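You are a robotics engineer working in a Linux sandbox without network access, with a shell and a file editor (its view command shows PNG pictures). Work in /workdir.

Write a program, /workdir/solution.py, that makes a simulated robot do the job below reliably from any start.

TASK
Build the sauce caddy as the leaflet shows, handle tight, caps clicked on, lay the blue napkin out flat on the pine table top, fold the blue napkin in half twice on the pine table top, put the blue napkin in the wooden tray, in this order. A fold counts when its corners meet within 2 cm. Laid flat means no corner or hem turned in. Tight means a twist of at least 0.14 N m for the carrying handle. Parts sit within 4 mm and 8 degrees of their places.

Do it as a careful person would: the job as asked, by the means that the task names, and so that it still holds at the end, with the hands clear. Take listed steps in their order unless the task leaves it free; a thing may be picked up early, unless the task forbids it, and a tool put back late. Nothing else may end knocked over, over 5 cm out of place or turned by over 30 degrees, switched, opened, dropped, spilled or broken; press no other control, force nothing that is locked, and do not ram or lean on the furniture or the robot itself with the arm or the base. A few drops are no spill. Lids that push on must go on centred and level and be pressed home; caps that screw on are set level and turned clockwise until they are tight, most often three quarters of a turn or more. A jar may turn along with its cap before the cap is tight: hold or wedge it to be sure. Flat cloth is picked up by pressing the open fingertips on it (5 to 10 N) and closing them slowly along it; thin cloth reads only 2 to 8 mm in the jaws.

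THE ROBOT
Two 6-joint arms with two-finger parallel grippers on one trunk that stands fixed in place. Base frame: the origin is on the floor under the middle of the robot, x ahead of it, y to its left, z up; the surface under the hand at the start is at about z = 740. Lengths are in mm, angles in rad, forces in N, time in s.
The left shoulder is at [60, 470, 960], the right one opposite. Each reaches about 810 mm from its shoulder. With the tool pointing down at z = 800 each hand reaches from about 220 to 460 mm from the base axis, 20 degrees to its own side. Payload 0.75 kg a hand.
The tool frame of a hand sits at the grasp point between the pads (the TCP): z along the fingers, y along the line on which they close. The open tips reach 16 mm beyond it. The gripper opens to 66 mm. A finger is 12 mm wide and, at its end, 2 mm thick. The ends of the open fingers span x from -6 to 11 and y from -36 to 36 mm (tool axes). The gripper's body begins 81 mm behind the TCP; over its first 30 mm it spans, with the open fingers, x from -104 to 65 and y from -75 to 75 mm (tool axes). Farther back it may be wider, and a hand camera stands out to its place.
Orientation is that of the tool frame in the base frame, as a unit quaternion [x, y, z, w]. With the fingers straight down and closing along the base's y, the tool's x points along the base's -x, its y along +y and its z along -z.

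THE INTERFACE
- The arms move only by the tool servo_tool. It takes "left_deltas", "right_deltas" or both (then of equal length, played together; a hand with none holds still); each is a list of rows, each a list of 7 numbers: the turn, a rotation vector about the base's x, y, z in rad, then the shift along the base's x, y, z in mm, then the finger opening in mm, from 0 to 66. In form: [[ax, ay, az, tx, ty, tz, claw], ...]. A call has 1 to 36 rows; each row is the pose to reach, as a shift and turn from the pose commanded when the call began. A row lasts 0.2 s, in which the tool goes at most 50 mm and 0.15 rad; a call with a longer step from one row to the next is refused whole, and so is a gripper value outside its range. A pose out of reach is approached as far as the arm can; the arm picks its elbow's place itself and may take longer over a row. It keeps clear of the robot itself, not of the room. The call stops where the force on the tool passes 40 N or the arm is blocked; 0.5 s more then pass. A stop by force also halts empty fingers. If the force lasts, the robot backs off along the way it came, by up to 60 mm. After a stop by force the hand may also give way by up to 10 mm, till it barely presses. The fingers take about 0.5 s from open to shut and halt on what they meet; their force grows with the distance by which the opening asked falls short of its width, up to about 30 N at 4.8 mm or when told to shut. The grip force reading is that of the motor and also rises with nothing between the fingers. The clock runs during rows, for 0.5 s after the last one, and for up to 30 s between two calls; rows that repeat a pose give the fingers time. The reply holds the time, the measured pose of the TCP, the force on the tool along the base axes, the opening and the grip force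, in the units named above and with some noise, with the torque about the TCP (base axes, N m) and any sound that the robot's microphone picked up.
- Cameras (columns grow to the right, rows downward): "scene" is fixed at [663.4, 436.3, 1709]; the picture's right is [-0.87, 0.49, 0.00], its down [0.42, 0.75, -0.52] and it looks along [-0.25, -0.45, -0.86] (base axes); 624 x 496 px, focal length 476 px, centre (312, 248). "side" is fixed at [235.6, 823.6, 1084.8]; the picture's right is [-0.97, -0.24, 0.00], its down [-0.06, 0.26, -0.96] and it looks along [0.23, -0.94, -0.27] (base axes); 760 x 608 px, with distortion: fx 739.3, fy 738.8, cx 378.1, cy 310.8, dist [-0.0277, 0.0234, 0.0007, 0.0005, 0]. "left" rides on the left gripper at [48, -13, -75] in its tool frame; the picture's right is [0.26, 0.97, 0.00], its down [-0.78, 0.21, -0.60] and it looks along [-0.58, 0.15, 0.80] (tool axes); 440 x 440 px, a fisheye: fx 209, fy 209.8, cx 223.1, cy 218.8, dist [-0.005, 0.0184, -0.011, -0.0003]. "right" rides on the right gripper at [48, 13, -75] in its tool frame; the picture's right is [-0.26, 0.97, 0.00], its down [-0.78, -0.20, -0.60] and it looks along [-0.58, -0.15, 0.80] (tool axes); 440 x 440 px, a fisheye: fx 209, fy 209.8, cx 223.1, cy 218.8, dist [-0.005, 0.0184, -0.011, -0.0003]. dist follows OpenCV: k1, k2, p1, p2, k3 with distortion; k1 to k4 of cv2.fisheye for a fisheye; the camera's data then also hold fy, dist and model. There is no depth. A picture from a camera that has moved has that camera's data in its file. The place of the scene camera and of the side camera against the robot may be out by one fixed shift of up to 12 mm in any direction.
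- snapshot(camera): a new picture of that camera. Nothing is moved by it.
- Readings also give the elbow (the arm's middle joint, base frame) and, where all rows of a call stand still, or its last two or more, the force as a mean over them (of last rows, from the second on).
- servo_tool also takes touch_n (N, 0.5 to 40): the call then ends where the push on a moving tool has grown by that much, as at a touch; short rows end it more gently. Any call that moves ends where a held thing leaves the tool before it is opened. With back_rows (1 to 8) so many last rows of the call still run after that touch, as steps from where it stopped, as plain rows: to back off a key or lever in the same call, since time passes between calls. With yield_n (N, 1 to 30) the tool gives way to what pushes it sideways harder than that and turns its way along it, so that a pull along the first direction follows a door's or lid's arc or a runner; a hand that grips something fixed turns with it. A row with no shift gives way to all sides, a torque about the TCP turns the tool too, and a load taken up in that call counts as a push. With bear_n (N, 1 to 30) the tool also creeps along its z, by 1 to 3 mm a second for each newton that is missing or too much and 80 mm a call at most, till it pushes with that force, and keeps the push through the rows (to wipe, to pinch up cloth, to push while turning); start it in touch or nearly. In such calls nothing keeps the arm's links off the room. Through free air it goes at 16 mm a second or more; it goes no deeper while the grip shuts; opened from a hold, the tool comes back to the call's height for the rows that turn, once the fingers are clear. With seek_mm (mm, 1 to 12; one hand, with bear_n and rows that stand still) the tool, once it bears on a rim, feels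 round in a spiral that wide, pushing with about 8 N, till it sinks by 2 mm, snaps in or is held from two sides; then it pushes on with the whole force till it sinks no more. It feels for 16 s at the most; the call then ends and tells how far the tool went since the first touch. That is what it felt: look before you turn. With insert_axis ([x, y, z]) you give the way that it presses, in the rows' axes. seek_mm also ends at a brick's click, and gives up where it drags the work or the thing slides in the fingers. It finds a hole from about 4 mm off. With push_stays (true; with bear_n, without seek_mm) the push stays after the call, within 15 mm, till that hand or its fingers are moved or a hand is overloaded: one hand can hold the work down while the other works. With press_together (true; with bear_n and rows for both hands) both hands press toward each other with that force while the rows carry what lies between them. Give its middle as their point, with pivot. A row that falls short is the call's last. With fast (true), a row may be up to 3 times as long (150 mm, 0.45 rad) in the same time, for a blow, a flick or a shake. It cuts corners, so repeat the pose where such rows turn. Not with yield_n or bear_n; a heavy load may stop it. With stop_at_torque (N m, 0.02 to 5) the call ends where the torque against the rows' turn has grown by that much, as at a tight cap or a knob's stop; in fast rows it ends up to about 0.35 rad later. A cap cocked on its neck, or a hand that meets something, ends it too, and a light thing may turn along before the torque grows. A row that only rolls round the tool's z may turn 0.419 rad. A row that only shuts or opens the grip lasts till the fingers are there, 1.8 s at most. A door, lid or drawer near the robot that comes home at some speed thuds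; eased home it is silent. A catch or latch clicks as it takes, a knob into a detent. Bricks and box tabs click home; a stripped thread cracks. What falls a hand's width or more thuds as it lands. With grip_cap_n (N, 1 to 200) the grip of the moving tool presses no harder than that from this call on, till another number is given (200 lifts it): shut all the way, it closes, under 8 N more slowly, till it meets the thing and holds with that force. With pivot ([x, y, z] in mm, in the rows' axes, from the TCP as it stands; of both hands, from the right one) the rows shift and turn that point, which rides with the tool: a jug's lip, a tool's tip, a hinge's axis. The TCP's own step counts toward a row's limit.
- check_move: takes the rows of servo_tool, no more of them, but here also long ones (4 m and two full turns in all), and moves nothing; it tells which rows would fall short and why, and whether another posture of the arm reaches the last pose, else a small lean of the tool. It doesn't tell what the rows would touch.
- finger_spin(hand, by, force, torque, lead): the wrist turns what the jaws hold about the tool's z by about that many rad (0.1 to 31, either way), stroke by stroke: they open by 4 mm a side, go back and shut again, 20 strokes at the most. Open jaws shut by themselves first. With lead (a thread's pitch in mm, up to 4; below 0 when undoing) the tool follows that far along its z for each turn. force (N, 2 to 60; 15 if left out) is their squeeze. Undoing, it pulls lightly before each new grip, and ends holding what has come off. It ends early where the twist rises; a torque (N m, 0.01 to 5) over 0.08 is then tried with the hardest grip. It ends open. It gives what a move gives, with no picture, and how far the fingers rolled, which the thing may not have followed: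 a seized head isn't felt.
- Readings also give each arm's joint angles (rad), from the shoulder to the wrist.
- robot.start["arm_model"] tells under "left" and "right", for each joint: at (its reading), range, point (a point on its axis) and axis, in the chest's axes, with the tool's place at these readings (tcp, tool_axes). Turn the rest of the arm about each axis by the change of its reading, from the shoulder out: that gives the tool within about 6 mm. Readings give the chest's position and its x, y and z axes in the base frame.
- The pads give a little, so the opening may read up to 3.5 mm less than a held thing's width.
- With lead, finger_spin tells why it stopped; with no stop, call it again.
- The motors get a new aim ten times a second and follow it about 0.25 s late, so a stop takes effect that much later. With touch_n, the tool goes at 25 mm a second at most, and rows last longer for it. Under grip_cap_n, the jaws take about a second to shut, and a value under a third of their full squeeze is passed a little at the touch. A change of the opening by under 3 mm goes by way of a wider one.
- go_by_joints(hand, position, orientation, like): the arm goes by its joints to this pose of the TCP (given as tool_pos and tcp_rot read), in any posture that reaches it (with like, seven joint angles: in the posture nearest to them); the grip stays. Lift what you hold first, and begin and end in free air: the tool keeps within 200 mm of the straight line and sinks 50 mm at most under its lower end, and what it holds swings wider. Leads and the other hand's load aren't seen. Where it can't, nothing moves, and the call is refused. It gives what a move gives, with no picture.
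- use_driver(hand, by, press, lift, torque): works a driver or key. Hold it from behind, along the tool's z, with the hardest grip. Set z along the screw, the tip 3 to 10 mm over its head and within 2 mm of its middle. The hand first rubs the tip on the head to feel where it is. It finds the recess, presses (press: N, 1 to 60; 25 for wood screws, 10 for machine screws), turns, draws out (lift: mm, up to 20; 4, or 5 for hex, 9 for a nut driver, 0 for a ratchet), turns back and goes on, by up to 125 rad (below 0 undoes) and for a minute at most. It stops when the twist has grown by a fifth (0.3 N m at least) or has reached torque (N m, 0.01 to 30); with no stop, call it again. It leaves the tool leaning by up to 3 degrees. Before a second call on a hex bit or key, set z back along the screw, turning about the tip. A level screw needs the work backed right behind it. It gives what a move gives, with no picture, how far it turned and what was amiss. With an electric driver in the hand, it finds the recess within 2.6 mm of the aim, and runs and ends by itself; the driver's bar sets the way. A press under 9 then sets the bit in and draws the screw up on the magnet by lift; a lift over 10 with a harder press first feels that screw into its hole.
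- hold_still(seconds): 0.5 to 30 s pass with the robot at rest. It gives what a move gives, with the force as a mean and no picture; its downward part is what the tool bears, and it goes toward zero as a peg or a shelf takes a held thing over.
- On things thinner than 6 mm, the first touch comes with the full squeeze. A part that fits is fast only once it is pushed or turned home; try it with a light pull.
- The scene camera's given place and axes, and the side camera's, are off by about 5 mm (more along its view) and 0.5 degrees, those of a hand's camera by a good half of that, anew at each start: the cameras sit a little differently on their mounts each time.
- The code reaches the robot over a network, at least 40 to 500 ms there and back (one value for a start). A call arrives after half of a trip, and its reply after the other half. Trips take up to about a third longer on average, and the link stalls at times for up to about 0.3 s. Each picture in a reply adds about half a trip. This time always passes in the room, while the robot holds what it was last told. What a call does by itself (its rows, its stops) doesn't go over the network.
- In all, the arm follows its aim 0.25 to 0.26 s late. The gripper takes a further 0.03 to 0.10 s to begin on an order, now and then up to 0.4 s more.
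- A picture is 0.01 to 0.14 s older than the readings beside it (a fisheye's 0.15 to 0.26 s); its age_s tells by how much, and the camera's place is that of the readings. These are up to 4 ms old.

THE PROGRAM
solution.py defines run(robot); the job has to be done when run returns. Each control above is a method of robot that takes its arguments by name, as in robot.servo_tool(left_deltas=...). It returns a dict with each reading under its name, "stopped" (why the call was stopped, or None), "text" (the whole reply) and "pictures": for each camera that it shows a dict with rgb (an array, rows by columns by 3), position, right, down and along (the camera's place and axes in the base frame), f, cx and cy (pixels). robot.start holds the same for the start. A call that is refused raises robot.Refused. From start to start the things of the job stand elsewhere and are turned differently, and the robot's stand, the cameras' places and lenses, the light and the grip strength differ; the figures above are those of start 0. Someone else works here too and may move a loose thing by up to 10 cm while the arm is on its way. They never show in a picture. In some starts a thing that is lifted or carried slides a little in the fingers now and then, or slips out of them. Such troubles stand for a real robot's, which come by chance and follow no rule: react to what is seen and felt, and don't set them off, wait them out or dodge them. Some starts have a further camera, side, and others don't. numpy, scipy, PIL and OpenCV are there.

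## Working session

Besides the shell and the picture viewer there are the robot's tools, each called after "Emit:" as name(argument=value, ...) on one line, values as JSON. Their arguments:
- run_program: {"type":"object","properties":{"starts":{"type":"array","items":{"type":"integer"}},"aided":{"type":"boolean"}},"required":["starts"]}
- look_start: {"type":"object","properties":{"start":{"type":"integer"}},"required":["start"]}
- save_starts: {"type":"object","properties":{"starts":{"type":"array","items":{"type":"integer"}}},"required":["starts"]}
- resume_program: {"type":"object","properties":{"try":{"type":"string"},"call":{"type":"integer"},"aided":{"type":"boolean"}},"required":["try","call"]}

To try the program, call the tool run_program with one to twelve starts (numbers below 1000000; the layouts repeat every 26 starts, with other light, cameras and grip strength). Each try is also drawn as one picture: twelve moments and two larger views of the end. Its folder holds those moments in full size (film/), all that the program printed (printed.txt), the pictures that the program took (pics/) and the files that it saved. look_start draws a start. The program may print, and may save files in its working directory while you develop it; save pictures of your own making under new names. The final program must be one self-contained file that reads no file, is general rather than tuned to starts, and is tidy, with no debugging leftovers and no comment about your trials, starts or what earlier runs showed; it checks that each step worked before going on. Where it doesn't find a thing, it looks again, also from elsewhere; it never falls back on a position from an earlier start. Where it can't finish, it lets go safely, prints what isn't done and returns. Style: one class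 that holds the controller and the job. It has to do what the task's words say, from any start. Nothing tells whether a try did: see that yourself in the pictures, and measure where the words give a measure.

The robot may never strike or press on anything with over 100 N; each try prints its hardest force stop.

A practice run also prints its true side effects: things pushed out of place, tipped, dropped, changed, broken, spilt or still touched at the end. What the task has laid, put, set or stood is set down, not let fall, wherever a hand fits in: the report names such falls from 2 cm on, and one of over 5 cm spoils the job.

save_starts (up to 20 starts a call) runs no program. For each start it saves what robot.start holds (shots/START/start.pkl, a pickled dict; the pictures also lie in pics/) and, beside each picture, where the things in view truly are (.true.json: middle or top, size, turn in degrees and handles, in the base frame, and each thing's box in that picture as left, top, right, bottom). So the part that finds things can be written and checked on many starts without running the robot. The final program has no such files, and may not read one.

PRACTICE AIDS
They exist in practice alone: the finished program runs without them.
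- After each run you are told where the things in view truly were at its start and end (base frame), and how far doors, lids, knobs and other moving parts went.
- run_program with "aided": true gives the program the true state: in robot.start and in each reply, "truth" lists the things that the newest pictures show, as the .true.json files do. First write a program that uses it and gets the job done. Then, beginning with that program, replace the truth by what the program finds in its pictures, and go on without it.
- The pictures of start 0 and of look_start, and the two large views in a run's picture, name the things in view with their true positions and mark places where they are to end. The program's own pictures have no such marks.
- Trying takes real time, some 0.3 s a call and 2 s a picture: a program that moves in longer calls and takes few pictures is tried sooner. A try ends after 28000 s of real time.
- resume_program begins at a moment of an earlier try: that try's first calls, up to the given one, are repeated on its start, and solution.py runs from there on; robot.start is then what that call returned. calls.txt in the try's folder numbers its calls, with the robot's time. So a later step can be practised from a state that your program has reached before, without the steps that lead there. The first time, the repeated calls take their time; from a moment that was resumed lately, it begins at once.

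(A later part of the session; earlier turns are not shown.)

```bash
cd /workdir; cat src/85_napkin.py src/25_cloth.py
```

```text
    # ------------------------------------------------------------ handling cloth

    def fingertips(self, hand):
        pos, rot = self.tool(hand)
        return pos + rot @ FINGERTIP

    def leaning(self, hand, point, rot):
        """The tool's pose with its fingertips at a point, leaning out as far as reach demands."""
        axis = unit(np.cross(point - SHOULDER[hand], UP))
        for lean in np.arange(0, 1.2, .04):
            leant = turn(axis * lean) @ rot
            pose = point - leant @ FINGERTIP, leant
            q = self.joints_for(hand, pose)
            if q[1] < JOINT_HIGH[1] - .01 and q[2] > JOINT_LOW[2] + .15:
                break
        return pose

    def lead(self, ways, speed=.6, **options):
        """Leads the fingertips of one hand or both along ways of (point, rotation)."""
        tracks = {}
        for hand, way in ways.items():
            start = (self.fingertips(hand), self.tool(hand)[1])
            tracks[hand] = self.line(hand, [self.leaning(hand, *pose) for a, b in zip([start, *way], way)
                                            for pose in between(a, b, 3)])
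        return self.follow(tracks, speed, **options)

    def holds(self, hands):
        return all(self.gap(hand) > .7 for hand in hands)

    def view_napkin(self, near):
        """The napkin's outline, as the fixed camera and both hands see it from above."""
        tracks = {}
        for hand in HANDS:
            place = np.array([min(near[0], 400.), near[1] + 230 * SIDE[hand], TABLE + 240])
            self.arms[hand].gap = OPEN
            tracks[hand] = self.swing(hand, self.leaning(hand, place, pointing(-1.4 * SIDE[hand], .55)))
        self.follow(tracks, rest=2)
        views = [self.look_past_arms(name) for name in ('scene', *HANDS)]
        outline = cloth_outline(views, at_height(near, TABLE + 2), 300, 450, 2)
        self.draw('view', views, outline)
        return outline

    def look_past_arms(self, name):
        """A view in which the arms and the caddy are masked."""
        view = self.isolate(self.look(name), self.things['table'])
        for hand in set(HANDS) - {name}:
            centres, radii = self.arm_spheres(hand, [self.joints(hand)])
            sizes = (radii + 12) * view.focal[0] / norm(centres[0] - view.pos)
            for pixel, size in zip(np.clip(project(view, centres[0]), -2000, 2000), sizes):
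                for mask in (view.free, view.real):
                    cv2.circle(mask, pixel.astype(int).tolist(), int(size) + 1, 0, -1)
        return view

    def pinch_options(self, hand, spot):
        """Costs and poses for pinching up a ridge at a spot, the best first."""
        poses, penalties = [], []
        for step, tilt in product(range(24), (0, .15, .3, .5, .7, .9, -.15, -.3, -.5)):
            rot = pointing(bearing(spot.along) + step * np.pi / 12, tilt)
            poses.append(pinch_pose(spot.pos, rot))
            penalties.append(spot.strict * abs(wrap(step * np.pi / 12, np.pi)) + 1.5 * abs(tilt))
            penalties[-1] += 5 * ramp(abs(self.joints_for(hand, poses[-1])[5]), 1.6, 2.6)
        cost = self.awkwardness(hand, poses, spot.width, HOVER) + penalties
        return [(cost[i], poses[i]) for i in np.argsort(cost)[:25] if np.isfinite(cost[i])]

    def pinch_poses(self, spots):
        """The cost of pinching these spots, one for each hand named, and the poses for it."""
        best = (np.inf, None)
        for choice in product(*[self.pinch_options(hand, spot) for hand, spot in spots.items()]):
            cost, poses = sum(c[0] for c in choice), dict(zip(spots, (c[1] for c in choice)))
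            if cost < best[0] and len(spots) == 2:
                (a, size_a), (b, size_b) = [self.arm_spheres(hand, [self.joints_for(hand, pose)], OPEN)
                                            for hand, pose in poses.items()]
                room = (norm(a[0][:, None] - b[0]) - size_a[:, None] - size_b).min()
                cost += 3 * np.exp(-room / 15) if room > 8 else np.inf
            if cost < best[0]:
                best = (cost, poses)
        return best

    def pinch(self, spots):
        """Pinches the cloth up at these spots, from just above; tells whether all hands hold it."""
        for hand, spot in spots.items():
            self.settle(hand, raised(pinch_pose(spot.pos, spot.rot), 9), 2.)
        bearing_down = dict(bear_n=5, insert_axis=[0, 0, -1])
        self.stay(spots, 8, **bearing_down)
        self.hang('pressed')
        self.slide_fingers(spots, 0., **bearing_down)
        self.follow({hand: self.line(hand, [raised(self.tool(hand), 15)]) for hand in spots}, .3, rest=1)
        return self.holds(spots)

    def hover(self, spots):
        """Brings the hands to just above their spots; gives their views from there."""
        _, poses = self.pinch_poses(spots)
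        if poses is None:
            raise RuntimeError('no hand can get at the napkin')
        for hand, spot in spots.items():
            self.arms[hand].gap, spot.rot = spot.width, poses[hand][1]
        self.follow({hand: self.swing(hand, self.overhead(hand, pose, TABLE + 130))
                     for hand, pose in poses.items()})
        self.follow({hand: self.line(hand, [raised(pose, 45)]) for hand, pose in poses.items()}, .6, rest=2)
        return [self.look_past_arms(hand) for hand in spots]

    def release(self, hands):
        self.slide_fingers(hands, 40.)
        self.lead({hand: [(self.fingertips(hand) + UP * 110, self.tool(hand)[1])] for hand in hands})

    def trail(self, hand, centre):
        """Lets the cloth hang from one hand, and draws it out along the table."""
        rot = pointing(-1.3 * SIDE[hand])
        x = centre[0] - 50

        def way(*stations):
            return {hand: [(np.array([x, centre[1] + y * SIDE[hand], TABLE + z]), rot) for y, z in stations]}

        self.lead({hand: [(self.fingertips(hand) + UP * 150, self.tool(hand)[1])]}, 1.)
        self.lead(way((-150, 400)), 1., rest=3)
        self.lead(way((40, 290), (280, 30), (300, 8)), rest=1)

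    def spread(self, centre, depth, sense=1):
        """Lets the cloth hang taut between both hands, and lays it out toward the robot."""
        chord = self.fingertips('left') - self.fingertips('right')
        rots = {hand: pointing(bearing(self.tool(hand)[1][:, 1]) - bearing(chord)) for hand in HANDS}

        def ways(*stations):
            span = norm(self.fingertips('left') - self.fingertips('right'))
            return {hand: [(centre + (sense * x, SIDE[hand] * span / 2, z), rots[hand]) for x, z in stations]
                    for hand in HANDS}

        self.lead({hand: [(self.fingertips(hand) + UP * 120, self.tool(hand)[1])] for hand in HANDS})
        self.lead(ways((0, depth + 60)), rest=2)
        self.hang('up')
        for hand in HANDS:
            self.stay([hand], 16, bear_n=3, insert_axis=[0, SIDE[hand], 0])
            self.hang('taut')
        self.lead(ways((185, depth + 30)), rest=4)
        self.lead(ways((175, depth), (90, depth - 35), (-110, 20), (-125, 6)), rest=1)
        self.hang('laid')

    def measure_hem(self, views, hem):
        return self.measure(views, hem, [0, 0, .05, 15, 15, 0], reaches=(22, 14, 8, 5))

    def take_hem(self, hem, offsets):
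        """Pinches a hem up, with each hand at its offset from the middle."""
        def spot(offset):
            return hem.pos + hem.rot @ (22 - LIP, offset, 0)

        spots = {hand: Record(pos=spot(offset), along=hem.rot[:, 1], width=44., strict=9)
                 for hand, offset in offsets.items()}
        self.measure_hem(self.hover(spots), hem)
        for hand, offset in offsets.items():
            spots[hand].pos = spot(offset)
        return self.pinch(spots)

    def fold(self, corners, toward, hands, lift):
        """Lays the napkin's one hem on the other, which faces this way."""
        moving, target = hem_of(corners, -toward), hem_of(corners, toward)
        offsets = {hand: SIDE[hand] * (moving.half - 14) * (len(hands) - 1) for hand in hands}
        if not self.take_hem(moving, offsets):
            return False
        target.pos = target.pos + moving.rot[:, 0] * 18
        starts = {hand: at_height(self.fingertips(hand), TABLE) for hand in hands}
        rots = {hand: pointing(bearing(self.tool(hand)[1][:, 1]) - np.pi / 2) for hand in hands}

        def ways(*stations):
            ends = {hand: at_height(target.pos + target.rot @ (-LIP, -offset, 0), TABLE)
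                    for hand, offset in offsets.items()}
            return {hand: [(starts[hand] + (ends[hand] - starts[hand]) * share + UP * z, rots[hand])
                           for share, z in stations] for hand in hands}

        self.lead(ways((.2, 50), (.4, 90), (.55, 102), (.7, 90)), .4, rest=2)
        self.hang('peak')
        self.measure_hem([self.look_past_arms(name) for name in ('scene', *hands)], target)
        self.lead(ways((.87, 55), (.97, 22)), .4, rest=1)
        self.hang('near')
        for _ in range(2):
            self.lead(ways((1, lift)), .3, rest=1)
        self.hang('down')
        self.slide_fingers(hands, 14.)
        self.hang('open')
        self.lead(ways((1.2, lift)), .2)
        self.lead(ways((1.2, 90)))
        return True

# ---------------------------------------------------------------- the napkin's shape

def cloth_at(views, points):
    """Which points look like cloth in all the views that can tell."""
    cloth = bare = 0
    for view in views:
        pixels = project(view, points)
        weight = sample(view.real, pixels) * view.focal[0] / norm(points - view.pos)
        cloth += weight * sample(view.maps['cloth'], pixels)
        bare += weight * sample(view.maps['bare'], pixels)
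    return cloth > len(views) * bare + .1


def cloth_outline(views, centre, half_x, half_y, step):
    """The largest patch of cloth on a level, as points 1 mm apart that run anticlockwise."""
    points = grid(centre, half_x, half_y, step).reshape(-1, int(2 * half_x / step) + 1, 3)
    mask = cv2.morphologyEx(cloth_at(views, points).astype(np.uint8), cv2.MORPH_OPEN, np.ones((3, 3)))
    contours, _ = cv2.findContours(mask, cv2.RETR_EXTERNAL, cv2.CHAIN_APPROX_NONE)
    contour = max(contours, key=cv2.contourArea, default=None)
    if contour is None or cv2.contourArea(contour) * step ** 2 < 600:
        return None
    edge = gaussian_filter1d(points[contour[::-1, 0, 1], contour[::-1, 0, 0]], 1, axis=0, mode='wrap')
    run = np.cumsum(norm(edge - np.roll(edge, 1, 0)))
    return np.transpose([np.interp(np.arange(run[-1]), run, axis, period=run[-1]) for axis in edge.T])


def area(outline):
    return np.cross(outline, np.roll(outline, -1, 0))[:, 2].sum() / 2


def edge_line(run):
    """A point on the straight line through a run of points, and its direction along the run."""
    dx, dy, x, y = cv2.fitLine(run[:, :2].astype(np.float32), cv2.DIST_HUBER, 0, .01, .01).ravel()
    direction = np.array([dx, dy, 0.])
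    return np.array([x, y, run[0, 2]]), direction * np.sign((run[-1] - run[0]) @ direction)


def crossing(line, other):
    return line[0] + line[1] * (np.cross(other[0] - line[0], other[1])[2]
                                / (np.cross(line[1], other[1])[2] + 1e-9))


def corners_of(outline):
    """The outline's salient corners, anticlockwise."""
    ahead, behind = np.roll(outline, -24, 0) - outline, np.roll(outline, 24, 0) - outline
    angles = (bearing(behind.T) - bearing(ahead.T)) % (2 * np.pi)
    corners = []
    for index in np.flatnonzero((angles < 2.6) & (angles == minimum_filter1d(angles, 41, mode='wrap'))):
        first, second = [edge_line(outline[(index + sign * np.arange(8, 45)) % len(outline)])
                         for sign in (1, -1)]
        pos = crossing(first, second)
        blunt = norm(outline[index] - pos)
        angle = (bearing(second[1]) - bearing(first[1])) % (2 * np.pi)
        corners.append(Record(index=index, pos=pos if blunt < 7 else outline[index], angle=angle,
                              inward=rot_z(angle / 2) @ first[1], blunt=blunt))
    return corners


def quadrangle(outline):
    """Where the four straight sides that fit an outline meet, anticlockwise."""
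    box = cv2.boxPoints(cv2.minAreaRect(outline[:, :2].astype(np.float32)))
    ends = sorted(norm(outline[:, :2] - corner).argmin() for corner in box)
    sides = [edge_line(outline[np.linspace(a, b, 60)[6:-6].astype(int) % len(outline)])
             for a, b in zip(ends, [*ends[1:], ends[0] + len(outline)])]
    return np.array([crossing(sides[k - 1], sides[k]) for k in range(4)])


def hem_of(corners, outward):
    """The side that faces this way, as a thing whose frame lies at its middle with x outward."""
    along = np.roll(corners, -1, 0) - corners
    k = (unit(np.cross(along, UP)) @ outward).argmax()
    return Record(name='hem', kind='hem', colour='cloth', half=norm(along[k]) / 2,
                  pos=corners[k] + along[k] / 2, rot=rot_z(bearing(along[k]) - np.pi / 2))
```

```bash
cd /workdir; cat src/30_room.py src/50_motion.py src/70_planning.py src/99_run.py
```

```text
# ---------------------------------------------------------------- room to move

def hand_spheres(hand, gap):
    """Spheres (x, y, z, radius) that cover the gripper, in the tool frame."""
    spheres = [(-12, 0, -112, 34), (-75, 0, -116, 28), (-97, 0, -116, 28), (0, 0, -150, 42),
               (0, 0, -200, 45), (53, -13 * SIDE[hand], -84, 17), (-20, 0, -92, 16), (20, 0, -92, 16)]
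    spheres += [(0, y, -85, 23) for y in np.linspace(-60, 60, 7)]
    for z, y, radius, xs in ((12, 1, 4, (0, 7)), (0, 4.5, 5, (-3, 3, 8)), (-14, 8.5, 7, (-6, 8)),
                             (-29, 14, 11, (-9, 12)), (-48, 17, 13, (-13, 16)), (-66, 17, 13, (-14, 14))):
        spheres += [(x, side * (gap / 2 + y), z, radius) for x in xs for side in (-1, 1)]
    return np.array(spheres, float)


def thing_spheres(thing):
    if thing.kind == 'caddy':
        return np.c_[grid(UP * 22, 50, 50, 25), np.full(25, 22)]
    return np.array([(0, 0, z, radius) for radius, low, high in CYLINDERS[thing.kind]
                     for z in np.linspace(low + radius, max(low + radius, high - radius / 2), 4)])


def block_distance(excess):
    return norm(np.maximum(excess, 0)) + np.minimum(excess.max(-1), 0)


def distance_to(thing, points):
    local = (points - thing.pos) @ thing.rot
    x, y, z = np.moveaxis(local, -1, 0)
    if thing.kind == 'table':
        return BOX['table'][0] - x
    if thing.kind == 'leaflet':
        face = (z * LEAFLET_LEAN - x * LEAFLET_HEIGHT) / np.hypot(LEAFLET_LEAN, LEAFLET_HEIGHT)
        depth = np.max([face, x - LEAFLET_DEPTH, z - LEAFLET_HEIGHT], 0)
        return block_distance(np.stack([depth, abs(y) - LEAFLET_HALF], -1)) - 8
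    if thing.kind in BOX:
        return block_distance(abs(local) - BOX[thing.kind])
    return np.min([block_distance(np.stack([np.hypot(x, y) - radius, np.maximum(low - z, z - high)], -1))
                   for radius, low, high in CYLINDERS[thing.kind]], 0)


def hull_points(thing):
    if thing.kind in BOX:
        local = np.vstack([grid(UP * z, 1, 1, .5) for z in (0, 1)]) * BOX[thing.kind]
    else:
        local = np.vstack([ring(radius, z, 12) for radius, z in PROFILE[thing.kind]])
    return local @ thing.rot.T + thing.pos


def raised(pose, height):
    return pose[0] + UP * height, pose[1]


def pinch_pose(point, rot):
    """The tool's pose with its fingertips on the table."""
    return at_height(point, TABLE + 5 * abs(rot[2, 0])) - rot @ FINGERTIP, rot


def grasp_on(kind, pose, heading, tilt):
    """The tool's pose for gripping a round thing that has this pose."""
    height, between_pads, _ = GRASP[kind]
    rot = pointing(heading, tilt)
    return compose(pose, (UP * height - rot @ between_pads, rot))


class Job:
    """Controls the robot and does the job. A step that can't be done raises RuntimeError."""

    def __init__(self, robot):
        self.robot = robot
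        self.reading = dict(robot.start)
        self.snaps = 0
        self.things = {}
        self.heap = np.zeros((0, 3))
        self.cameras = {}
        self.arms = {}
        for name, picture in robot.start['pictures'].items():
            camera = self.cameras[name] = Record(pine=None, mount=self.camera_pose(picture))
            if name in HANDS:
                camera.mount = compose(invert(self.read_pose(name)), camera.mount)
                camera.error = unknown([.006] * 3 + [3, 3, 6])
                self.arms[name] = Record(
                    error=unknown([.025, .02, .02, .06, .04, .05, 5, 5, 5]), gap=OPEN, load=None,
                    play=np.radians([.08, .5, .4, .15, .25, .1]), slack=np.zeros(6))
            else:
                camera.error = unknown([.009] * 3 + [8, 8, 12])

    # ------------------------------------------------------------ moving

    def call(self, control, **arguments):
        reply = getattr(self.robot, control)(**arguments)
        self.reading.update(reply)
        self.snaps += any(line.startswith('heard') and 'snap' in line for line in reply['text'].split('\n'))
        self.follow_up()
        return reply

    def read_pose(self, hand):
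        return (np.array(self.reading[hand + '_tool_pos'], float),
                Rotation.from_quat(self.reading[hand + '_tcp_rot']).as_matrix())

    def gap(self, hand):
        return self.reading[hand + '_finger_gap']

    def joints(self, hand):
        return inverse(hand, *self.read_pose(hand), self.reading[hand + '_joint angles'][4])

    def joints_for(self, hand, pose, roll=0.):
        error = self.arms[hand].error.value
        return inverse(hand, pose[0] - error[6:], pose[1], roll) - error[:6]

    def tool(self, hand, joints=None):
        """Where the tool truly is, now or at these joint readings."""
        error = self.arms[hand].error.value
        pos, rot = forward(hand, (self.joints(hand) if joints is None else joints) + error[:6])
        return pos + error[6:], rot

    def send(self, steps, **options):
        """Plays (shift, turn) steps, counted from the present command, in calls of legal size."""
        still = (np.zeros(3), np.eye(3))
        rows = {hand: [still] for hand in steps}
        for row in zip(*steps.values()):
            count = 1 + int(max(max(norm(pos - done[-1][0]) / 49.5,
                                    norm(turn_vector(rot @ done[-1][1].T)) / .148)
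                                for (pos, rot), done in zip(row, rows.values())))
            for step, done in zip(row, rows.values()):
                done += between(done[-1], step, count)
        for first in range(0, max(map(len, rows.values())) - 1, 36):
            reply = self.call('servo_tool', **options, **{
                hand + '_deltas': [np.r_[turn_vector(rot @ done[first][1].T), pos - done[first][0],
                                         self.arms[hand].gap].tolist()
                                   for pos, rot in done[first + 1:first + 37]]
                for hand, done in rows.items()})
            if reply['stopped'] or 'out of reach' in reply['text']:
                return {**reply, 'stopped': reply['stopped'] or 'out of reach'}
        return reply

    def stay(self, hands, rows, **options):
        return self.send({hand: [(np.zeros(3), np.eye(3))] * rows for hand in hands}, **options)

    def grip(self, hand, gap, **options):
        self.arms[hand].gap = gap
        return self.stay([hand], 4, **options)

    def slide_fingers(self, hands, gap, **options):
        """Opens or shuts the fingers slowly."""
        for _ in range(4):
            count = int(max(abs(gap - self.gap(hand)) for hand in hands) / 4) + 2
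            rows = {}
            for hand in hands:
                gaps = np.clip([*np.linspace(self.gap(hand), gap, count)[1:], gap, gap], 0, OPEN)
                rows[hand + '_deltas'] = [[0.] * 6 + [value] for value in gaps.tolist()]
                self.arms[hand].gap = gap
            if not self.call('servo_tool', **rows, **options)['stopped']:
                break

    def follow(self, tracks, speed=1., rest=0, **options):
        """Moves along tracks of joint angles, leading each joint by the lag its friction causes."""
        poses = [[forward(hand, q) for q in track] for hand, track in tracks.items()]
        lengths = np.max([[max(norm(b[0] - a[0]) / 36, norm(turn_vector(b[1] @ a[1].T)) / .11)
                           for a, b in zip(way, way[1:])] for way in poses], 0)
        marks = np.r_[0, np.cumsum(lengths + 1e-6)]
        time = np.linspace(0, 1, int(marks[-1] / speed) + 3)[1:]
        eased = marks[-1] * (time - .1 * np.sin(2 * np.pi * time) - .025 * np.sin(4 * np.pi * time))
        steps, before = {}, {}
        for hand, track in tracks.items():
            arm, start = self.arms[hand], self.read_pose(hand)
            before[hand], last, steps[hand] = arm.slack, track[0], []
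            for q in np.transpose([np.interp(eased, marks, joint) for joint in np.transpose(track)]):
                arm.slack = np.clip(arm.slack + (q - last) / .0015, -1, 1)
                pos, rot = forward(hand, q + (arm.slack - before[hand]) * arm.play)
                steps[hand].append((pos - start[0], rot @ start[1].T))
                last = q
            steps[hand] += steps[hand][-1:] * rest
        reply = self.send(steps, **options)
        if not (reply['stopped'] or options) and marks[-1] < 5:
            for hand, track in tracks.items():
                arm = self.arms[hand]
                reversal = (arm.slack - before[hand]) * (abs(track[-1] - track[0]) > .02)
                short = np.clip(track[-1] - self.joints(hand), -.012, .012)
                arm.play = np.clip(arm.play + .07 * reversal * short, 0, .022)
        return reply

    def line(self, hand, poses, start=None):
        """The track that leads straight from pose to pose."""
        track = [self.joints(hand) if start is None else start]
        for a, b in zip([self.tool(hand, track[0]), *poses], poses):
            for pose in between(a, b, 12):
                track.append(self.joints_for(hand, pose, track[-1][3]))
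        return track

    def swing(self, hand, pose):
        """The track on which all joints turn evenly to a pose."""
        return list(np.linspace(self.joints(hand), self.joints_for(hand, pose), 25))

    def move(self, hand, *poses, **options):
        return self.follow({hand: self.line(hand, poses)}, **options)

    def settle(self, hand, pose, tolerance=1.5, tries=4):
        """Moves to a pose, and on until the soft arm has really got there."""
        for _ in range(tries):
            pos, rot = self.tool(hand)
            if (norm((pose[0] - pos) * (1, 1, .4)) < tolerance
                    and norm(turn_vector(pose[1] @ rot.T)) < .015 * tolerance):
                return True
            if self.move(hand, pose, speed=.5, rest=1)['stopped']:
                break
        return False

    def empty_hands(self):
        return [hand for hand in HANDS if self.arms[hand].gap > 0]

    def rest_pose(self, hand):
        return np.array([290., 600. * SIDE[hand], 1060.]), pointing(.3 * SIDE[hand])

    # ------------------------------------------------------------ planning

    def arm_spheres(self, hand, track, gap=None):
        """Spheres that cover the arm and its load, for each set of joint angles."""
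        arm = self.arms[hand]
        body = hand_spheres(hand, self.gap(hand) if gap is None else gap)
        for thing in self.carried(hand) if gap is None else ():
            pos, rot = compose(invert(self.tool(hand)), (thing.pos, thing.rot))
            spheres = thing_spheres(thing)
            body = np.vstack([body, np.c_[spheres[:, :3] @ rot.T + pos, spheres[:, 3]]])
        centres = []
        for q in track:
            elbow, wrist, rot = arm_frames(hand, q + arm.error.value[:6])
            centres.append(np.vstack([(body[:, :3] + UP * HAND_LENGTH) @ rot.T + wrist,
                                      np.linspace(elbow, wrist, 6)]))
        return np.array(centres) + arm.error.value[6:], np.r_[body[:, 3], [48] * 6]

    def clearance(self, hand, track, gap=None, ignore=()):
        """How far the arm keeps from everything; given a gap, as if empty and the other parked."""
        centres, radii = self.arm_spheres(hand, track, gap)
        room = centres[..., 2] - TABLE + np.where(radii < 8, 30, 0)
        room = np.minimum(room, norm((centres - SHOULDER[hand])[..., :2]) - 90
                          + 3 * np.maximum(centres[..., 2] - SHOULDER[hand][2], 0))
        skipped = [thing.name for thing in (*ignore, *self.carried(hand))]
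        for thing in self.things.values():
            if thing.pos is not None and thing.name not in skipped:
                room = np.minimum(room, distance_to(thing, centres))
        if len(self.heap):
            room = np.minimum(room, KDTree(self.heap).query(centres, distance_upper_bound=120)[0] - 4)
        if gap is None:
            others, sizes = self.arm_spheres(OTHER[hand], [self.joints(OTHER[hand])])
            for centre, size in zip(others[0][sizes > 10], sizes[sizes > 10]):
                room = np.minimum(room, norm(centres - centre) - size - 10)
        return (room - radii).min(1)

    def reaches(self, hand, *poses):
        return all(within_limits(self.joints_for(hand, pose)) for pose in poses)

    def awkwardness(self, hand, poses, gap, headroom=0., ignore=()):
        """A cost for each pose, which is come at from above; infinite where it can't be taken."""
        joints = np.array([[self.joints_for(hand, raised(pose, height))
                            for height in np.linspace(0, headroom, 3 if headroom else 1)]
                           for pose in poses])
        cost = np.full(len(poses), np.inf)
        fine = within_limits(joints).all(1)
        if fine.any():
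            q = joints[fine]
            room = self.clearance(hand, q.reshape(-1, 6), gap, ignore).reshape(len(q), -1).min(1)
            cost[fine] = (np.where(room > 1, 4 * np.exp(-room.clip(0) / 8), np.inf)
                          + 1.5 * ramp(q[:, :, 2].min(1), 1.1, .5) ** 2 + 1.5 * ramp(abs(q[:, 0, 4]), .6, 0) ** 2
                          + ramp(q[:, 0, 1], 1.1, 1.2) + .3 * q[:, 0, 3] ** 2 + .04 * q[:, 0, 5] ** 2)
        return cost

    def overhead(self, hand, pose, z):
        """The pose raised to a height, and drawn in as far as the arm's reach demands."""
        pos = at_height(pose[0], max(z, pose[0][2]))
        least_bend = JOINT_LOW[2] - .05 + .4 * ramp(pos[2] - pose[0][2], 60, 120)
        for _ in range(20):
            if self.joints_for(hand, (pos, pose[1]))[2] > least_bend:
                break
            pos = pos + 12 * unit((SHOULDER[hand] - pos) * (1, 1, 0))
        return pos, pose[1]

    def travel(self, hand, pose, speed=1.):
        for _ in range(4):
            self.follow({hand: self.way_to(hand, pose)}, speed, rest=2)
            if norm(self.tool(hand)[0] - pose[0]) < 30:
                return
        raise RuntimeError(f'the {hand} arm does not get to where it is sent')

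    def way_to(self, hand, pose):
        """A track to a pose in free air that keeps clear of everything."""
        ways = []
        for z in (0, 880, 920, 960, 1000, 1050, 1100, 1160):
            track = self.line(hand, [self.overhead(hand, self.tool(hand), z)])
            top = self.joints_for(hand, self.overhead(hand, pose, z))
            track += list(np.linspace(track[-1], top, 30)) + self.line(hand, [pose], top)
            room = self.clearance(hand, track)
            ways.append((min(room[12:44].min(), 30), -z, track))
            if ways[-1][0] == 30:
                break
        return max(ways)[2]

    def park(self, hand):
        if norm(self.tool(hand)[0] - self.rest_pose(hand)[0]) > 40:
            self.travel(hand, self.rest_pose(hand))

    def best_grasp(self, hand, thing, pose, tilt, gap, ignore=()):
        """The cost and heading of the best grasp at this tilt, were the thing at this pose."""
        headings = bearing((pose[0] - SHOULDER[hand]) @ pose[1]) + np.arange(24) * np.pi / 12
        cost = self.awkwardness(hand, [grasp_on(thing.kind, pose, heading, tilt) for heading in headings],
                                gap, HOVER, [thing, *ignore])
        return cost.min(), headings[cost.argmin()]

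    def grasp_costs(self, hand, thing, pose, play, tilts=TILTS):
        gap = min(OPEN, GRASP[thing.kind][2] + play)
        return np.array([self.best_grasp(hand, thing, pose, tilt, gap, self.mates(thing, pose))[0]
                         + (.5 if tilt >= 0 else 1.5) * abs(tilt) for tilt in tilts])

    def mates(self, thing, pose):
        """The part that the thing is joined to, if the pose is its seat."""
        return [thing.base] if norm(pose[0] - self.seat(thing)[0]) < 1 else []

    def viewpoint(self, target, places):
        """The hand and pose, with the camera at one of the places, from which to see a point best."""
        options = []
        for hand in self.empty_hands():
            poses, penalties = [], []
            for place, heading, tilt in product(places, np.arange(12) * np.pi / 6, (0, .35, .7)):
                rot = pointing(heading, tilt)
                off_axis = np.arccos(unit(target - place) @ rot[:, 2])
                if off_axis < .3 or (off_axis < .75 and -.3 < unit(target - place) @ rot[:, 0] < .05):
                    poses.append((place - rot @ self.cameras[hand].mount[0], rot))
                    penalties.append(off_axis + norm(target - place) / 300
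                                     + norm(place - self.tool(hand)[0]) / 1500)
            if poses:
                cost = self.awkwardness(hand, [raised(pose, -20) for pose in poses], OPEN, 20) + penalties
                options.append((cost.min(), hand, poses[cost.argmin()]))
        cost, hand, pose = min(options, default=(np.inf, None, None))
        return (hand, pose) if np.isfinite(cost) else None

    def look_at(self, target, places):
        """A view of a point from one of the places, or None if no hand gets there."""
        found = self.viewpoint(target, places)
        if not found:
            return None
        hand, pose = found
        self.park(OTHER[hand])
        self.arms[hand].gap = OPEN
        self.travel(hand, pose)
        return self.look(hand)


def run(robot):
    Job(robot).run()
```

```bash
cd /workdir; cat src/60_seeing.py
```

```text
    # ------------------------------------------------------------ seeing

    @staticmethod
    def camera_pose(picture):
        left, _, right = np.linalg.svd(np.transpose([picture[k] for k in ('right', 'down', 'along')]))
        return np.array(picture['position'], float), left @ right

    def look(self, name):
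        """Takes a picture; the view's pose follows the calibration."""
        picture = self.call('snapshot', camera=name)['pictures'][name]
        camera, rgb = self.cameras[name], np.asarray(picture['rgb'])
        if camera.pine is None:
            camera.pine = pine_colour(rgb)
        view = Record(
            name=name, fisheye=picture.get('model') == 'fisheye',
            focal=np.array([picture['f'], picture.get('fy', picture['f'])]),
            centre=np.array([picture['cx'], picture['cy']]),
            dist=np.array(picture.get('dist', [0] * 5), float),
            smooth=cv2.GaussianBlur(rgb, (0, 0), .7), maps=colour_maps(rgb, camera.pine),
            free=np.full(rgb.shape[:2], 255, np.uint8))
        if name in HANDS:
            joints = inverse(name, *compose(self.camera_pose(picture), invert(camera.mount)),
                             self.joints(name)[3])
            flex = unknown([.001] * 3 + [.3] * 3)
            view.unknowns = [camera.error, self.arms[name].error, flex]
            view.hand = Record(unknowns=view.unknowns[1:], gap=self.gap(name),
                               pose=lambda: displaced(self.tool(name, joints), flex.value))
            view.pose = lambda: displaced(compose(view.hand.pose(), camera.mount), camera.error.value)
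        else:
            view.unknowns = [camera.error]
            view.pose = lambda: displaced(camera.mount, camera.error.value)
        self.refresh(view)
        return view

    def refresh(self, view):
        """Brings a view's pose up to date; masks the hand's own fingers and the leaflet's print."""
        view.pos, view.rot = view.pose()
        view.free[:] = 0 if view.name in HANDS else 255
        if view.name in HANDS:
            pos, rot = view.hand.pos, view.hand.rot = view.hand.pose()
            cv2.circle(view.free, view.centre.astype(int).tolist(), int(1.08 * view.focal[0]), 255, -1)
            view.free[int(view.centre[1] + .65 * view.focal[1]):] = 0
            for piece in finger_pieces(view.hand.gap):
                blank_out(view.free, project(view, piece @ rot.T + pos), 2)
        view.open = np.minimum(view.free, 255 - view.maps['dark'])
        view.real = view.open.copy()
        leaflet = self.things['leaflet']
        if leaflet.pos is not None:
            slope = np.array([LEAFLET_LEAN, 0, LEAFLET_HEIGHT])
            face = np.array([[slope * t + (0, y * (LEAFLET_HALF + 5), 0) for y in np.linspace(-1, 1, 7)]
                             for t in np.linspace(0, 1, 5)]) @ leaflet.rot.T + leaflet.pos
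            for i, k in product(range(4), range(6)):
                patch = face[i:i + 2, k:k + 2].reshape(4, 3)
                if ((patch - view.pos) @ view.rot[:, 2]).min() > 0:
                    blank_out(view.real, project(view, patch), 1)

    def add_thing(self, name, kind, colour, base=None, offset=()):
        self.things[name] = Record(name=name, kind=kind, colour=colour, pos=None, rot=np.eye(3),
                                   base=self.things.get(base), offset=np.array(offset, float),
                                   fitted=False)

    def scan(self, views, thing, near=None, radius=0.):
        """Searches for a standing thing, near a place or all over the table; gives score and pose."""
        coarse = {'table': 30, 'leaflet': 16, 'tray': 12, 'caddy': 10}.get(thing.kind, 6)
        yaws = {'leaflet': np.arange(-.35, .36, .07), 'tray': np.arange(8) * np.pi / 16,
                'caddy': np.arange(8) * np.pi / 16}.get(thing.kind, [0.])
        if near is not None:
            places = grid(at_height(near, TABLE), radius, radius, coarse)
        elif thing.kind == 'table':
            places = grid((570, 0, TABLE), 150, 390, coarse)
        elif thing.kind == 'leaflet':
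            places = grid(self.things['table'].pos + (80, 0, 0), 112, 496, coarse)
        else:
            places = grid(self.things['table'].pos, *BOX['table'][:2], coarse)
        if thing.kind not in ('table', 'leaflet') and self.things['leaflet'].pos is not None:
            local = (places - self.things['leaflet'].pos) @ self.things['leaflet'].rot
            places = places[(local[:, 0] < 0) | (abs(local[:, 1]) > LEAFLET_HALF)]
        _, pos, yaw = search(views, thing, places, yaws)
        score, pos, yaw = search(views, thing, grid(pos, coarse, coarse, coarse / 4),
                                 yaw + np.linspace(-.09, .09, 7) if len(yaws) > 1 else yaws)
        return score, (pos, rot_z(yaw))

    def find_all(self, views):
        for thing in self.things.values():
            thing.score, pose = self.scan(views, thing)
            thing.pos, thing.rot = pose if thing.score > .25 or thing.kind == 'table' else (None, pose[1])
            if thing.kind == 'leaflet':
                for view in views:
                    self.refresh(view)

    def calibrate(self, views, sightings, noise):
        """Fits the arms, the cameras and the things' places to what has been seen."""
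        blocks = {id(block): block for view in views for block in view.unknowns}
        places = [loosen(thing, on_table(thing))
                  for thing in self.things.values() if thing.pos is not None]
        adjust(sightings, [*blocks.values(), *places], noise)
        for view in views:
            self.refresh(view)

    def spot(self, views, radius):
        """Rough sightings of the things' middles, for as long as the cameras are far off."""
        sightings = []
        for view, thing in product(views, self.things.values()):
            if thing.pos is not None and thing.kind not in ('table', 'leaflet'):
                score, (pos, _) = self.scan([view], thing, thing.pos, radius)
                middle = UP * template(thing.kind)[0][0, 2]
                if score > .5:
                    sightings.append(Record(view=view, thing=thing, points=np.array([middle] * 2),
                                            pixels=project(view, pos + middle), across=np.eye(2)))
        return sightings

    @staticmethod
    def edges(view, thing, reach):
        eye = (view.pos - thing.pos) @ thing.rot
        return [trace(view, thing, edge, reach) for edge in outlines(thing, eye) if len(edge[0])]

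    @staticmethod
    def finger_edges(view, reach):
        sightings = []
        for side, (outward, tip, root) in product((-1, 1), FINGER_EDGES):
            points = (np.linspace(tip, root, 24) + (0, view.hand.gap / 2, 0)) * (1, side, 1)
            tangents = np.tile(unit(points[1] - points[0]), (len(points), 1))
            normals = np.tile((0., side * outward, 0.), (len(points), 1))
            sightings.append(trace(view, view.hand, (points, tangents, normals, 'finger'), reach))
        return sightings

    def list_things(self):
        self.add_thing('table', 'table', 'pine')
        self.add_thing('leaflet', 'leaflet', 'white')
        self.add_thing('tray', 'tray', 'brown')
        self.add_thing('caddy', 'caddy', 'brown')
        self.add_thing('handle', 'handle', 'brown', 'caddy', UP * BOX['caddy'][2])
        wells = {colour: (x * WELL_OFFSET, y * WELL_OFFSET, WELL_FLOOR) for colour, (x, y) in WELL_OF.items()}
        self.add_thing('salt', 'salt', 'white', 'caddy', wells['white'])
        for colour in SAUCES:
            self.add_thing(colour + ' bottle', 'bottle', colour, 'caddy', wells[colour])
            self.add_thing(colour + ' cap', 'cap', colour, colour + ' bottle', UP * CAP_SEAT)

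    def survey(self):
        """Looks the table over, finds the things and calibrates both arms against them."""
        self.list_things()
        self.follow({hand: self.swing(hand, self.rest_pose(hand)) for hand in HANDS})
        fixed = self.overview()
        views = fixed + self.sweep()
        self.work_out(fixed, views)
        self.find_heap(views)
        self.find_plate(views)

    def overview(self):
        """The fixed cameras' views, with the arms out of the way."""
        for hand in HANDS:
            self.park(hand)
        return [self.look(name) for name in self.cameras if name not in HANDS]

    def sweep(self):
        """Views from the empty hands, from all round the table."""
        views = []
        for index in range(len(SURVEY)):
            tracks = {}
            for hand in self.empty_hands():
                mirror = np.array([1, SIDE[hand], 1, 1, SIDE[hand], SIDE[hand]])
                station = SURVEY[index if hand == 'left' else index - len(SURVEY) // 2]
                pos, spot, heading = np.split(mirror * station, [3, 5])
                tracks[hand] = self.swing(hand, (pos, aimed(at_height(spot, TABLE) - pos, heading[0])))
                self.arms[hand].gap = OPEN if index % 3 != 1 else 40.
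            self.follow(tracks, rest=2)
            views += [self.look(hand) for hand in tracks]
        return views

    def locate(self, thing):
        """Searches the whole table for a thing that is not where it was."""
        views, rot = self.overview(), thing.rot if thing.kind in BOX else np.eye(3)
        for again in (True, False):
            score, (thing.pos, turned) = self.scan([self.isolate(view, thing) for view in views], thing)
            thing.rot = least_turned(turned, rot)
            if score > .2:
                close = self.look_at(thing.pos, grid(thing.pos + UP * 290, 180, 180, 90))
                if self.recheck([close] if close else views, thing):
                    return
            if again:
                views = self.overview() + self.sweep()
        thing.pos = None
        raise RuntimeError(f'the {thing.name} is not to be found')

    def work_out(self, fixed, views):
        def fingers(reach):
            return [s for view in views[len(fixed):] for s in self.finger_edges(view, reach)]

        for reach in (22, 14, 8, 4):
            self.calibrate(views, fingers(reach), reach)
        for evidence, radius, noise in ((fixed, 96, 6.), (views, 36, 3.)):
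            self.find_all(evidence)
            self.calibrate(views, self.spot(views, radius) + fingers(4), noise)
        for reaches in ((8, 6, 4), (5, 3, 2, 2)):
            self.find_all(views)
            marks = [thing for thing in self.things.values()
                     if thing.pos is not None and thing.kind not in ('leaflet', 'salt', 'handle')]
            for reach in reaches:
                found = [s for view, thing in product(views, marks) for s in self.edges(view, thing, reach)]
                self.calibrate(views, found + fingers(reach), .4 * reach)
        self.find_all(views)
        for thing in self.things.values():
            if thing.pos is not None and thing.kind != 'leaflet':
                self.measure(views, thing, on_table(thing))

    def measure(self, views, thing, sigma, frame=None, reaches=(8, 5, 3, 2, 2)):
        """Fits a thing, with all that is fitted to it, to its edges; gives the share found in place."""
        change, parts = loosen(thing, sigma, frame), {thing.name: thing}
        for part in self.things.values():
            if part.fitted and part.base.name in parts:
                parts[part.name] = part
                part.unknowns = [change]
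                part.pose = lambda part=part: compose(part.base.pose(), (part.offset, np.eye(3)))
                part.pos, part.rot = part.pose()
        sights = [(self.isolate(view, part), part) for view, part in product(views, parts.values())]
        for reach in reaches:
            sightings = [s for view, part in sights for s in self.edges(view, part, reach)]
            adjust(sightings, [change], .5 * reach)
        found = sum((abs(misfit(s)) < 1.2).sum() for s in sightings)
        return found / (sum(s.expected for s in sightings) + 5)

    def isolate(self, view, thing):
        """A copy of the view in which things that hide this one, or look like it, are masked."""
        view = Record(**{**vars(view), 'free': view.free.copy()})
        for other in self.things.values():
            if other is thing or other.pos is None or other.kind in ('table', 'leaflet'):
                continue
            hull = hull_points(other)
            alike = other.colour == thing.colour and thing.kind != 'handle'
            hides = other.kind in PROFILE and (
                thing.pos is None or thing.kind not in PROFILE or other.pos[2] > thing.pos[2] + 60
                or (hull[:, 2].max() > thing.pos[2]
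                    and norm((other.pos - view.pos)[:2]) < norm((thing.pos - view.pos)[:2])))
            if (alike or hides) and ((hull - view.pos) @ view.rot[:, 2]).min() > 0:
                blank_out(view.free, project(view, hull), 2)
        view.open, view.real = np.minimum(view.open, view.free), np.minimum(view.real, view.free)
        return view

    def recheck(self, views, thing):
        """Measures a thing on the table anew, even if it was moved; tells whether it is seen."""
        pos, rot = thing.pos, thing.rot
        fits = [(.4, pos, rot), (self.measure(views, thing, on_table(thing)) + .1, thing.pos, thing.rot)]
        if fits[1][0] < .6:
            thing.pos = None
            score, (thing.pos, turned) = self.scan([self.isolate(view, thing) for view in views],
                                                   thing, pos, 130)
            thing.rot = least_turned(turned, rot)
            if score > .25:
                fits.append((self.measure(views, thing, on_table(thing)), thing.pos, thing.rot))
        share, thing.pos, thing.rot = max(fits, key=lambda fit: fit[0])
        self.follow_up()
        return share > .4

    def find_heap(self, views):
        """The space that the napkin fills, as points."""
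        table = self.things['table']
        points = np.vstack([grid(table.pos + UP * z, *BOX['table'][:2], 10) for z in range(2, 70, 12)])
        blue, seen = np.zeros((2, len(points)))
        for view in views:
            pixels = project(view, points)
            visible = sample(view.real, pixels)
            blue += visible * sample(view.maps['blue'], pixels)
            seen += visible
        self.heap = points[blue > .8 * seen + .3]
```

```bash
cd /workdir; cat src/80_caddy.py
```

```text
    # ------------------------------------------------------------ handling parts

    def seat(self, thing):
        """Where the part belongs, on its base as that stands now."""
        return compose((thing.base.pos, thing.base.rot), (thing.offset, np.eye(3)))

    def carried(self, hand):
        load = self.arms[hand].load
        if load is None:
            return []
        return [load] + [thing for thing in self.things.values() if thing.fitted and load.kind == 'caddy']

    def follow_up(self):
        """Moves what the hands hold along with them, and fitted parts along with their bases."""
        for hand, arm in self.arms.items():
            if arm.load is not None:
                arm.load.pos, arm.load.rot = compose(self.tool(hand), arm.hold)
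        for thing in self.things.values():
            if thing.fitted:
                thing.pos, thing.rot = self.seat(thing)

    def find_plate(self, views):
        """Turns the caddy's frame so that the brass plate lies toward its -y."""
        caddy = self.things['caddy']
        sides = [caddy.rot @ rot_z(k * np.pi / 2) for k in range(4)]

        def evidence(view):
            view = self.isolate(view, caddy)
            brass, weight = np.transpose([brassiness(view, caddy.pos, rot) for rot in sides])
            return (np.clip(brass, 0, .25) - .09) * weight

        total, unseen = sum(map(evidence, views), np.zeros(4)), [0, 1, 2, 3]
        while unseen and not (total.max() > .15 and np.sort(total)[2] < .01):
            side = max(unseen, key=total.__getitem__)
            unseen.remove(side)
            places = [sides[side] @ (x, -y, z) + caddy.pos
                      for x in (-80, 0, 80) for y, z in ((170, 150), (200, 190), (230, 250))]
            view = self.look_at(sides[side] @ (0, -68, 14) + caddy.pos, places)
            if view:
                total += 3 * evidence(view)
        caddy.rot = sides[total.argmax()]

    def pick(self, hand, thing, tilt):
        """Takes a part up from the table; tells whether it is in the hand."""
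        arm, width = self.arms[hand], GRASP[thing.kind][2]
        self.park(OTHER[hand])
        cost, heading = self.best_grasp(hand, thing, (thing.pos, thing.rot), tilt, min(OPEN, width + 22))
        planned = thing.pos

        def grasp():
            return grasp_on(thing.kind, (thing.pos, thing.rot), heading, tilt)

        arm.gap = OPEN
        self.travel(hand, raised(grasp(), HOVER))
        for height in (20, 0):
            if not self.recheck([self.look(hand)], thing):
                thing.pos = None
            if thing.pos is None or norm(thing.pos - planned) > 12:
                self.move(hand, self.overhead(hand, self.tool(hand), TABLE + 200))
                return False
            arm.gap = min(OPEN, width + 22)
            self.settle(hand, raised(grasp(), height), 1.5 + height / 8)
        self.grip(hand, 0.)
        if abs(self.gap(hand) + 2 - width) > 6:
            self.let_go(hand)
            return False
        pos, rot = compose(invert(self.tool(hand)), (thing.pos, thing.rot))
        middle = pos + rot[:, 2] * GRASP[thing.kind][0]
        arm.load, arm.hold = thing, (pos - middle * (0, 1, 0), rot)
        self.move(hand, raised(self.tool(hand), HOVER), speed=.5, rest=2)
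        return self.check_hold(hand, self.look(hand))

    def check_hold(self, hand, view):
        """Measures how the part lies in the fingers; tells whether it is still there."""
        arm = self.arms[hand]
        thing, tool = arm.load, (view.hand.pos, view.hand.rot)
        if self.gap(hand) < 2:
            arm.load = thing.pos = None
            return False
        fits = []
        for bonus, sigma, reaches in ((.08, [.007, .01, 0, .5, .2, .5], (5, 3, 2, 2)),
                                      (0, [.02, .05, 0, 1.5, .2, 2], (14, 9, 5, 3, 2, 2))):
            thing.pos, thing.rot = compose(tool, arm.hold)
            pads = (thing.pos + thing.rot[:, 2] * GRASP[thing.kind][0], tool[1])
            fits.append((self.measure([view], thing, sigma, pads, reaches) + bonus, thing.pos, thing.rot))
        arm.hold = compose(invert(tool), max(fits, key=lambda fit: fit[0])[1:])
        self.follow_up()
        return True

    def let_go(self, hand, play=14):
        """Opens the fingers till they are free, and lifts the hand off."""
        self.arms[hand].load = None
        for _ in range(3):
            self.grip(hand, min(OPEN, self.gap(hand) + play))
            if self.reading[hand + '_gripper_force'] < 2:
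                break
        clear = self.overhead(hand, self.tool(hand), self.tool(hand)[0][2] + HOVER)
        if self.move(hand, clear, speed=.4, rest=2)['stopped']:
            self.move(hand, clear, speed=.4, rest=2)

    def holding_at(self, hand, pos, rot):
        """The tool's pose, near to this rotation, at which its load stands upright at pos."""
        offset, within = self.arms[hand].hold
        axis = rot @ within[:, 2]
        rot = turn(unit(np.cross(axis, UP)) * np.arccos(np.clip(axis[2], -1, 1))) @ rot
        return pos - rot @ offset, rot

    def bring(self, hand, pose, height):
        """Carries the load to above a pose; gives the tool's rotation for setting it down."""
        thing, axis = self.arms[hand].load, self.arms[hand].hold[1][:, 2]
        tilt = np.arctan2(-axis[0], -axis[2])
        _, heading = self.best_grasp(hand, thing, pose, tilt, self.gap(hand) + 12, self.mates(thing, pose))
        rot = grasp_on(thing.kind, pose, heading, tilt)[1]
        self.travel(hand, self.holding_at(hand, pose[0] + UP * height, rot), speed=.8)
        return rot

    def press(self, hand, force, rows, **options):
        return self.stay([hand], rows, bear_n=force, insert_axis=[0, 0, -1], **options)

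    def lower(self, hand, pos):
        """Lowers the load to a place, or until it bears on something; gives the height that is left."""
        thing = self.arms[hand].load
        for _ in range(3):
            before = thing.pos[2]
            self.move(hand, self.holding_at(hand, pos, self.tool(hand)[1]), speed=.15, rest=1, touch_n=9)
            if thing.pos[2] < pos[2] + 1.5 or thing.pos[2] > before - 2:
                break
        return thing.pos[2] - pos[2]

    def set_down(self, hand, pos):
        """Stands the load on the table."""
        thing = self.arms[hand].load
        rot = self.bring(hand, (pos, np.eye(3)), 30)
        if self.check_hold(hand, self.look(hand)):
            self.settle(hand, self.holding_at(hand, pos + UP * 10, rot), 2.)
            self.lower(hand, pos)
            self.let_go(hand, 22)
            thing.pos, thing.rot = pos, np.eye(3)

    def offer_up(self, hand, thing, height):
        """Brings the held part to just above its seat, by sight; tells whether it is still held."""
        caddy = self.things['caddy']
        for _ in range(4):
            planned = self.seat(thing)
            rot = self.bring(hand, planned, height + 25)
            for extra, tolerance in ((7, 2.5), (0, 1.1)):
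                view = self.look(hand)
                if not self.check_hold(hand, view):
                    return False
                if not self.recheck([view], caddy) and extra:
                    self.locate(caddy)
                    if norm(self.seat(thing)[0] - planned[0]) < 10:
                        self.bring(hand, planned, height + 25)
                if norm(self.seat(thing)[0] - planned[0]) >= 10:
                    break
                target = self.seat(thing)[0] + UP * (height + extra)
                self.settle(hand, self.holding_at(hand, target, rot), tolerance, 6)
            else:
                return True
        raise RuntimeError('the caddy does not stay in its place')

    def engage(self, hand, thing, rim, home):
        """Slips the held part past the rim of its seat, down to home; tells whether it went in."""
        for attempt in range(4):
            if not self.offer_up(hand, thing, rim + 5):
                return False
            target = self.seat(thing)[0] + UP * home
            if self.lower(hand, target) > .6 * (rim - home) and attempt:
                self.press(hand, 4, 8, seek_mm=5)
            if thing.pos[2] - target[2] < .6 * (rim - home):
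                return True
        raise RuntimeError(f'the {thing.name} does not go onto its seat')

    def roll(self, hand, centre, angle, **options):
        """Turns the upright hand about the vertical through a point."""
        pos, rot = self.tool(hand)
        return self.move(hand, *[(at_height(centre, pos[2]), pointing(bearing(-rot[:, 0]) + part))
                                 for part in np.linspace(0, angle, 5)[1:]], **options)

    def screw_on(self, hand, handle):
        """Turns the handle home stroke by stroke, bearing down so that the caddy can't turn along."""
        if not self.engage(hand, handle, 12, 3):
            return False
        for _ in range(10):
            self.press(hand, 14, 6)
            stroke = np.clip(SIDE[hand] * self.joints(hand)[5] + 2.3, .1, 4.8)
            tight = False
            if self.roll(hand, self.tool(hand)[0], -stroke, bear_n=14, stop_at_torque=.24)['stopped']:
                for _ in range(3):
                    self.send({hand: [(np.zeros(3), rot_z(-.04 * min(row, 4))) for row in range(1, 7)]},
                              bear_n=16)
                    tight = self.reading[hand + '_moment'][2] > .26
                    if tight:
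                        break
            self.press(hand, 1, 6)
            self.arms[hand].load, handle.fitted = None, True
            self.grip(hand, 50.)
            if tight:
                return True
            self.recheck([self.look(hand)], self.things['caddy'])
            self.roll(hand, handle.pos, 2.5 - SIDE[hand] * self.joints(hand)[5])
            heading = bearing(-self.tool(hand)[1][:, 0])
            self.settle(hand, grasp_on('handle', (handle.pos, np.eye(3)), heading, 0))
            self.grip(hand, 0.)
            if self.gap(hand) < 20:
                self.let_go(hand)
                return False
        raise RuntimeError('the handle does not come tight')

    def put_in_well(self, hand, thing):
        return self.engage(hand, thing, BOX['caddy'][2] - WELL_FLOOR, 0)

    def click_on(self, hand, cap):
        """Presses the cap onto its bottle until it is heard to snap."""
        snaps = self.snaps
        for _ in range(3):
            if not self.engage(hand, cap, 11, 2):
                return False
            for force in (18, 25, 30):
                if self.snaps == snaps:
                    self.press(hand, force, 8)
            self.press(hand, 1, 8)
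            if self.snaps > snaps:
                return True
        raise RuntimeError(f'the {cap.name} does not click on')

    def seated(self, hand, thing):
        """Lets go of a part, and tells whether it is then seen on its seat; a cap was heard to be."""
        thing.fitted = True
        self.let_go(hand, 10)
        view = self.look(hand)
        self.recheck([view], self.things['caddy'])
        return thing.kind == 'cap' or (
            self.measure([view], thing, [.01, .01, 0, 1, 1, 1], reaches=(4, 3, 2)) > .25
            and norm(thing.pos - self.seat(thing)[0]) < 4)

    def route(self, thing):
        """The hand and tilt to take a part with, and where to stand it for the other hand, if need be."""
        here = {hand: self.grasp_costs(hand, thing, (thing.pos, thing.rot), 22) for hand in HANDS}
        there = {hand: self.grasp_costs(hand, thing, self.seat(thing), 10) for hand in HANDS}
        if thing.kind == 'handle':
            there = {hand: np.where(TILTS == 0, cost, np.inf) for hand, cost in there.items()}
        options = [((here[hand] + there[hand]).min(), hand, TILTS[(here[hand] + there[hand]).argmin()], None)
                   for hand in HANDS]
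        last = min(HANDS, key=lambda hand: there[hand].min())
        for first in HANDS:
            if min(option[0] for option in options) > here[first].min() + there[last].min() + 2:
                spots = self.free_spots(thing)
                far = np.maximum(norm(spots - SHOULDER[last]), norm(spots - SHOULDER[first]) - 110)
                for spot in spots[np.argsort(far.clip(520) + norm(spots - thing.pos) / 20)[:20]]:
                    pose = (spot, np.eye(3))
                    onward = self.grasp_costs(last, thing, pose, 22, [TILTS[there[last].argmin()]])[0]
                    cost = here[first] + self.grasp_costs(first, thing, pose, 22) + onward + there[last].min()
                    brink = ramp(spot[0] - self.things['table'].pos[0] + BOX['table'][0], 110, 40)
                    options.append((cost.min() + 1 + brink, first, TILTS[cost.argmin()], spot))
        cost, *plan = min(options, key=lambda option: option[0])
        if not np.isfinite(cost):
            raise RuntimeError(f'no hand can get at the {thing.name}')
        return plan

    def free_spots(self, thing):
        """Places on the table with room all round."""
        table = self.things['table']
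        spots = grid(table.pos, BOX['table'][0] - 40, BOX['table'][1] - 50, 25)
        room = np.min([distance_to(other, spots + UP * 10) for other in self.things.values()
                       if other.pos is not None and other is not thing], 0)
        if len(self.heap):
            room = np.minimum(room, KDTree(self.heap[:, :2]).query(spots[:, :2])[0])
        return spots[room > 50]

    def fit(self, thing, join):
        """Gets a part onto its seat, trying again until it is seen to sit there."""
        for _ in range(8):
            if thing.pos is None:
                self.locate(thing)
            hand, tilt, spot = self.route(thing)
            if not self.pick(hand, thing, tilt):
                continue
            if spot is not None:
                self.set_down(hand, spot)
            elif join(hand, thing) and self.seated(hand, thing):
                return
            else:
                thing.fitted, thing.pos = False, None
        raise RuntimeError(f'the {thing.name} would not go on')

    def build_caddy(self):
        self.fit(self.things['handle'], self.screw_on)
        for name in ['salt'] + [colour + ' bottle' for colour in SAUCES]:
            self.fit(self.things[name], self.put_in_well)
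        for colour in SAUCES:
            self.fit(self.things[colour + ' cap'], self.click_on)
```

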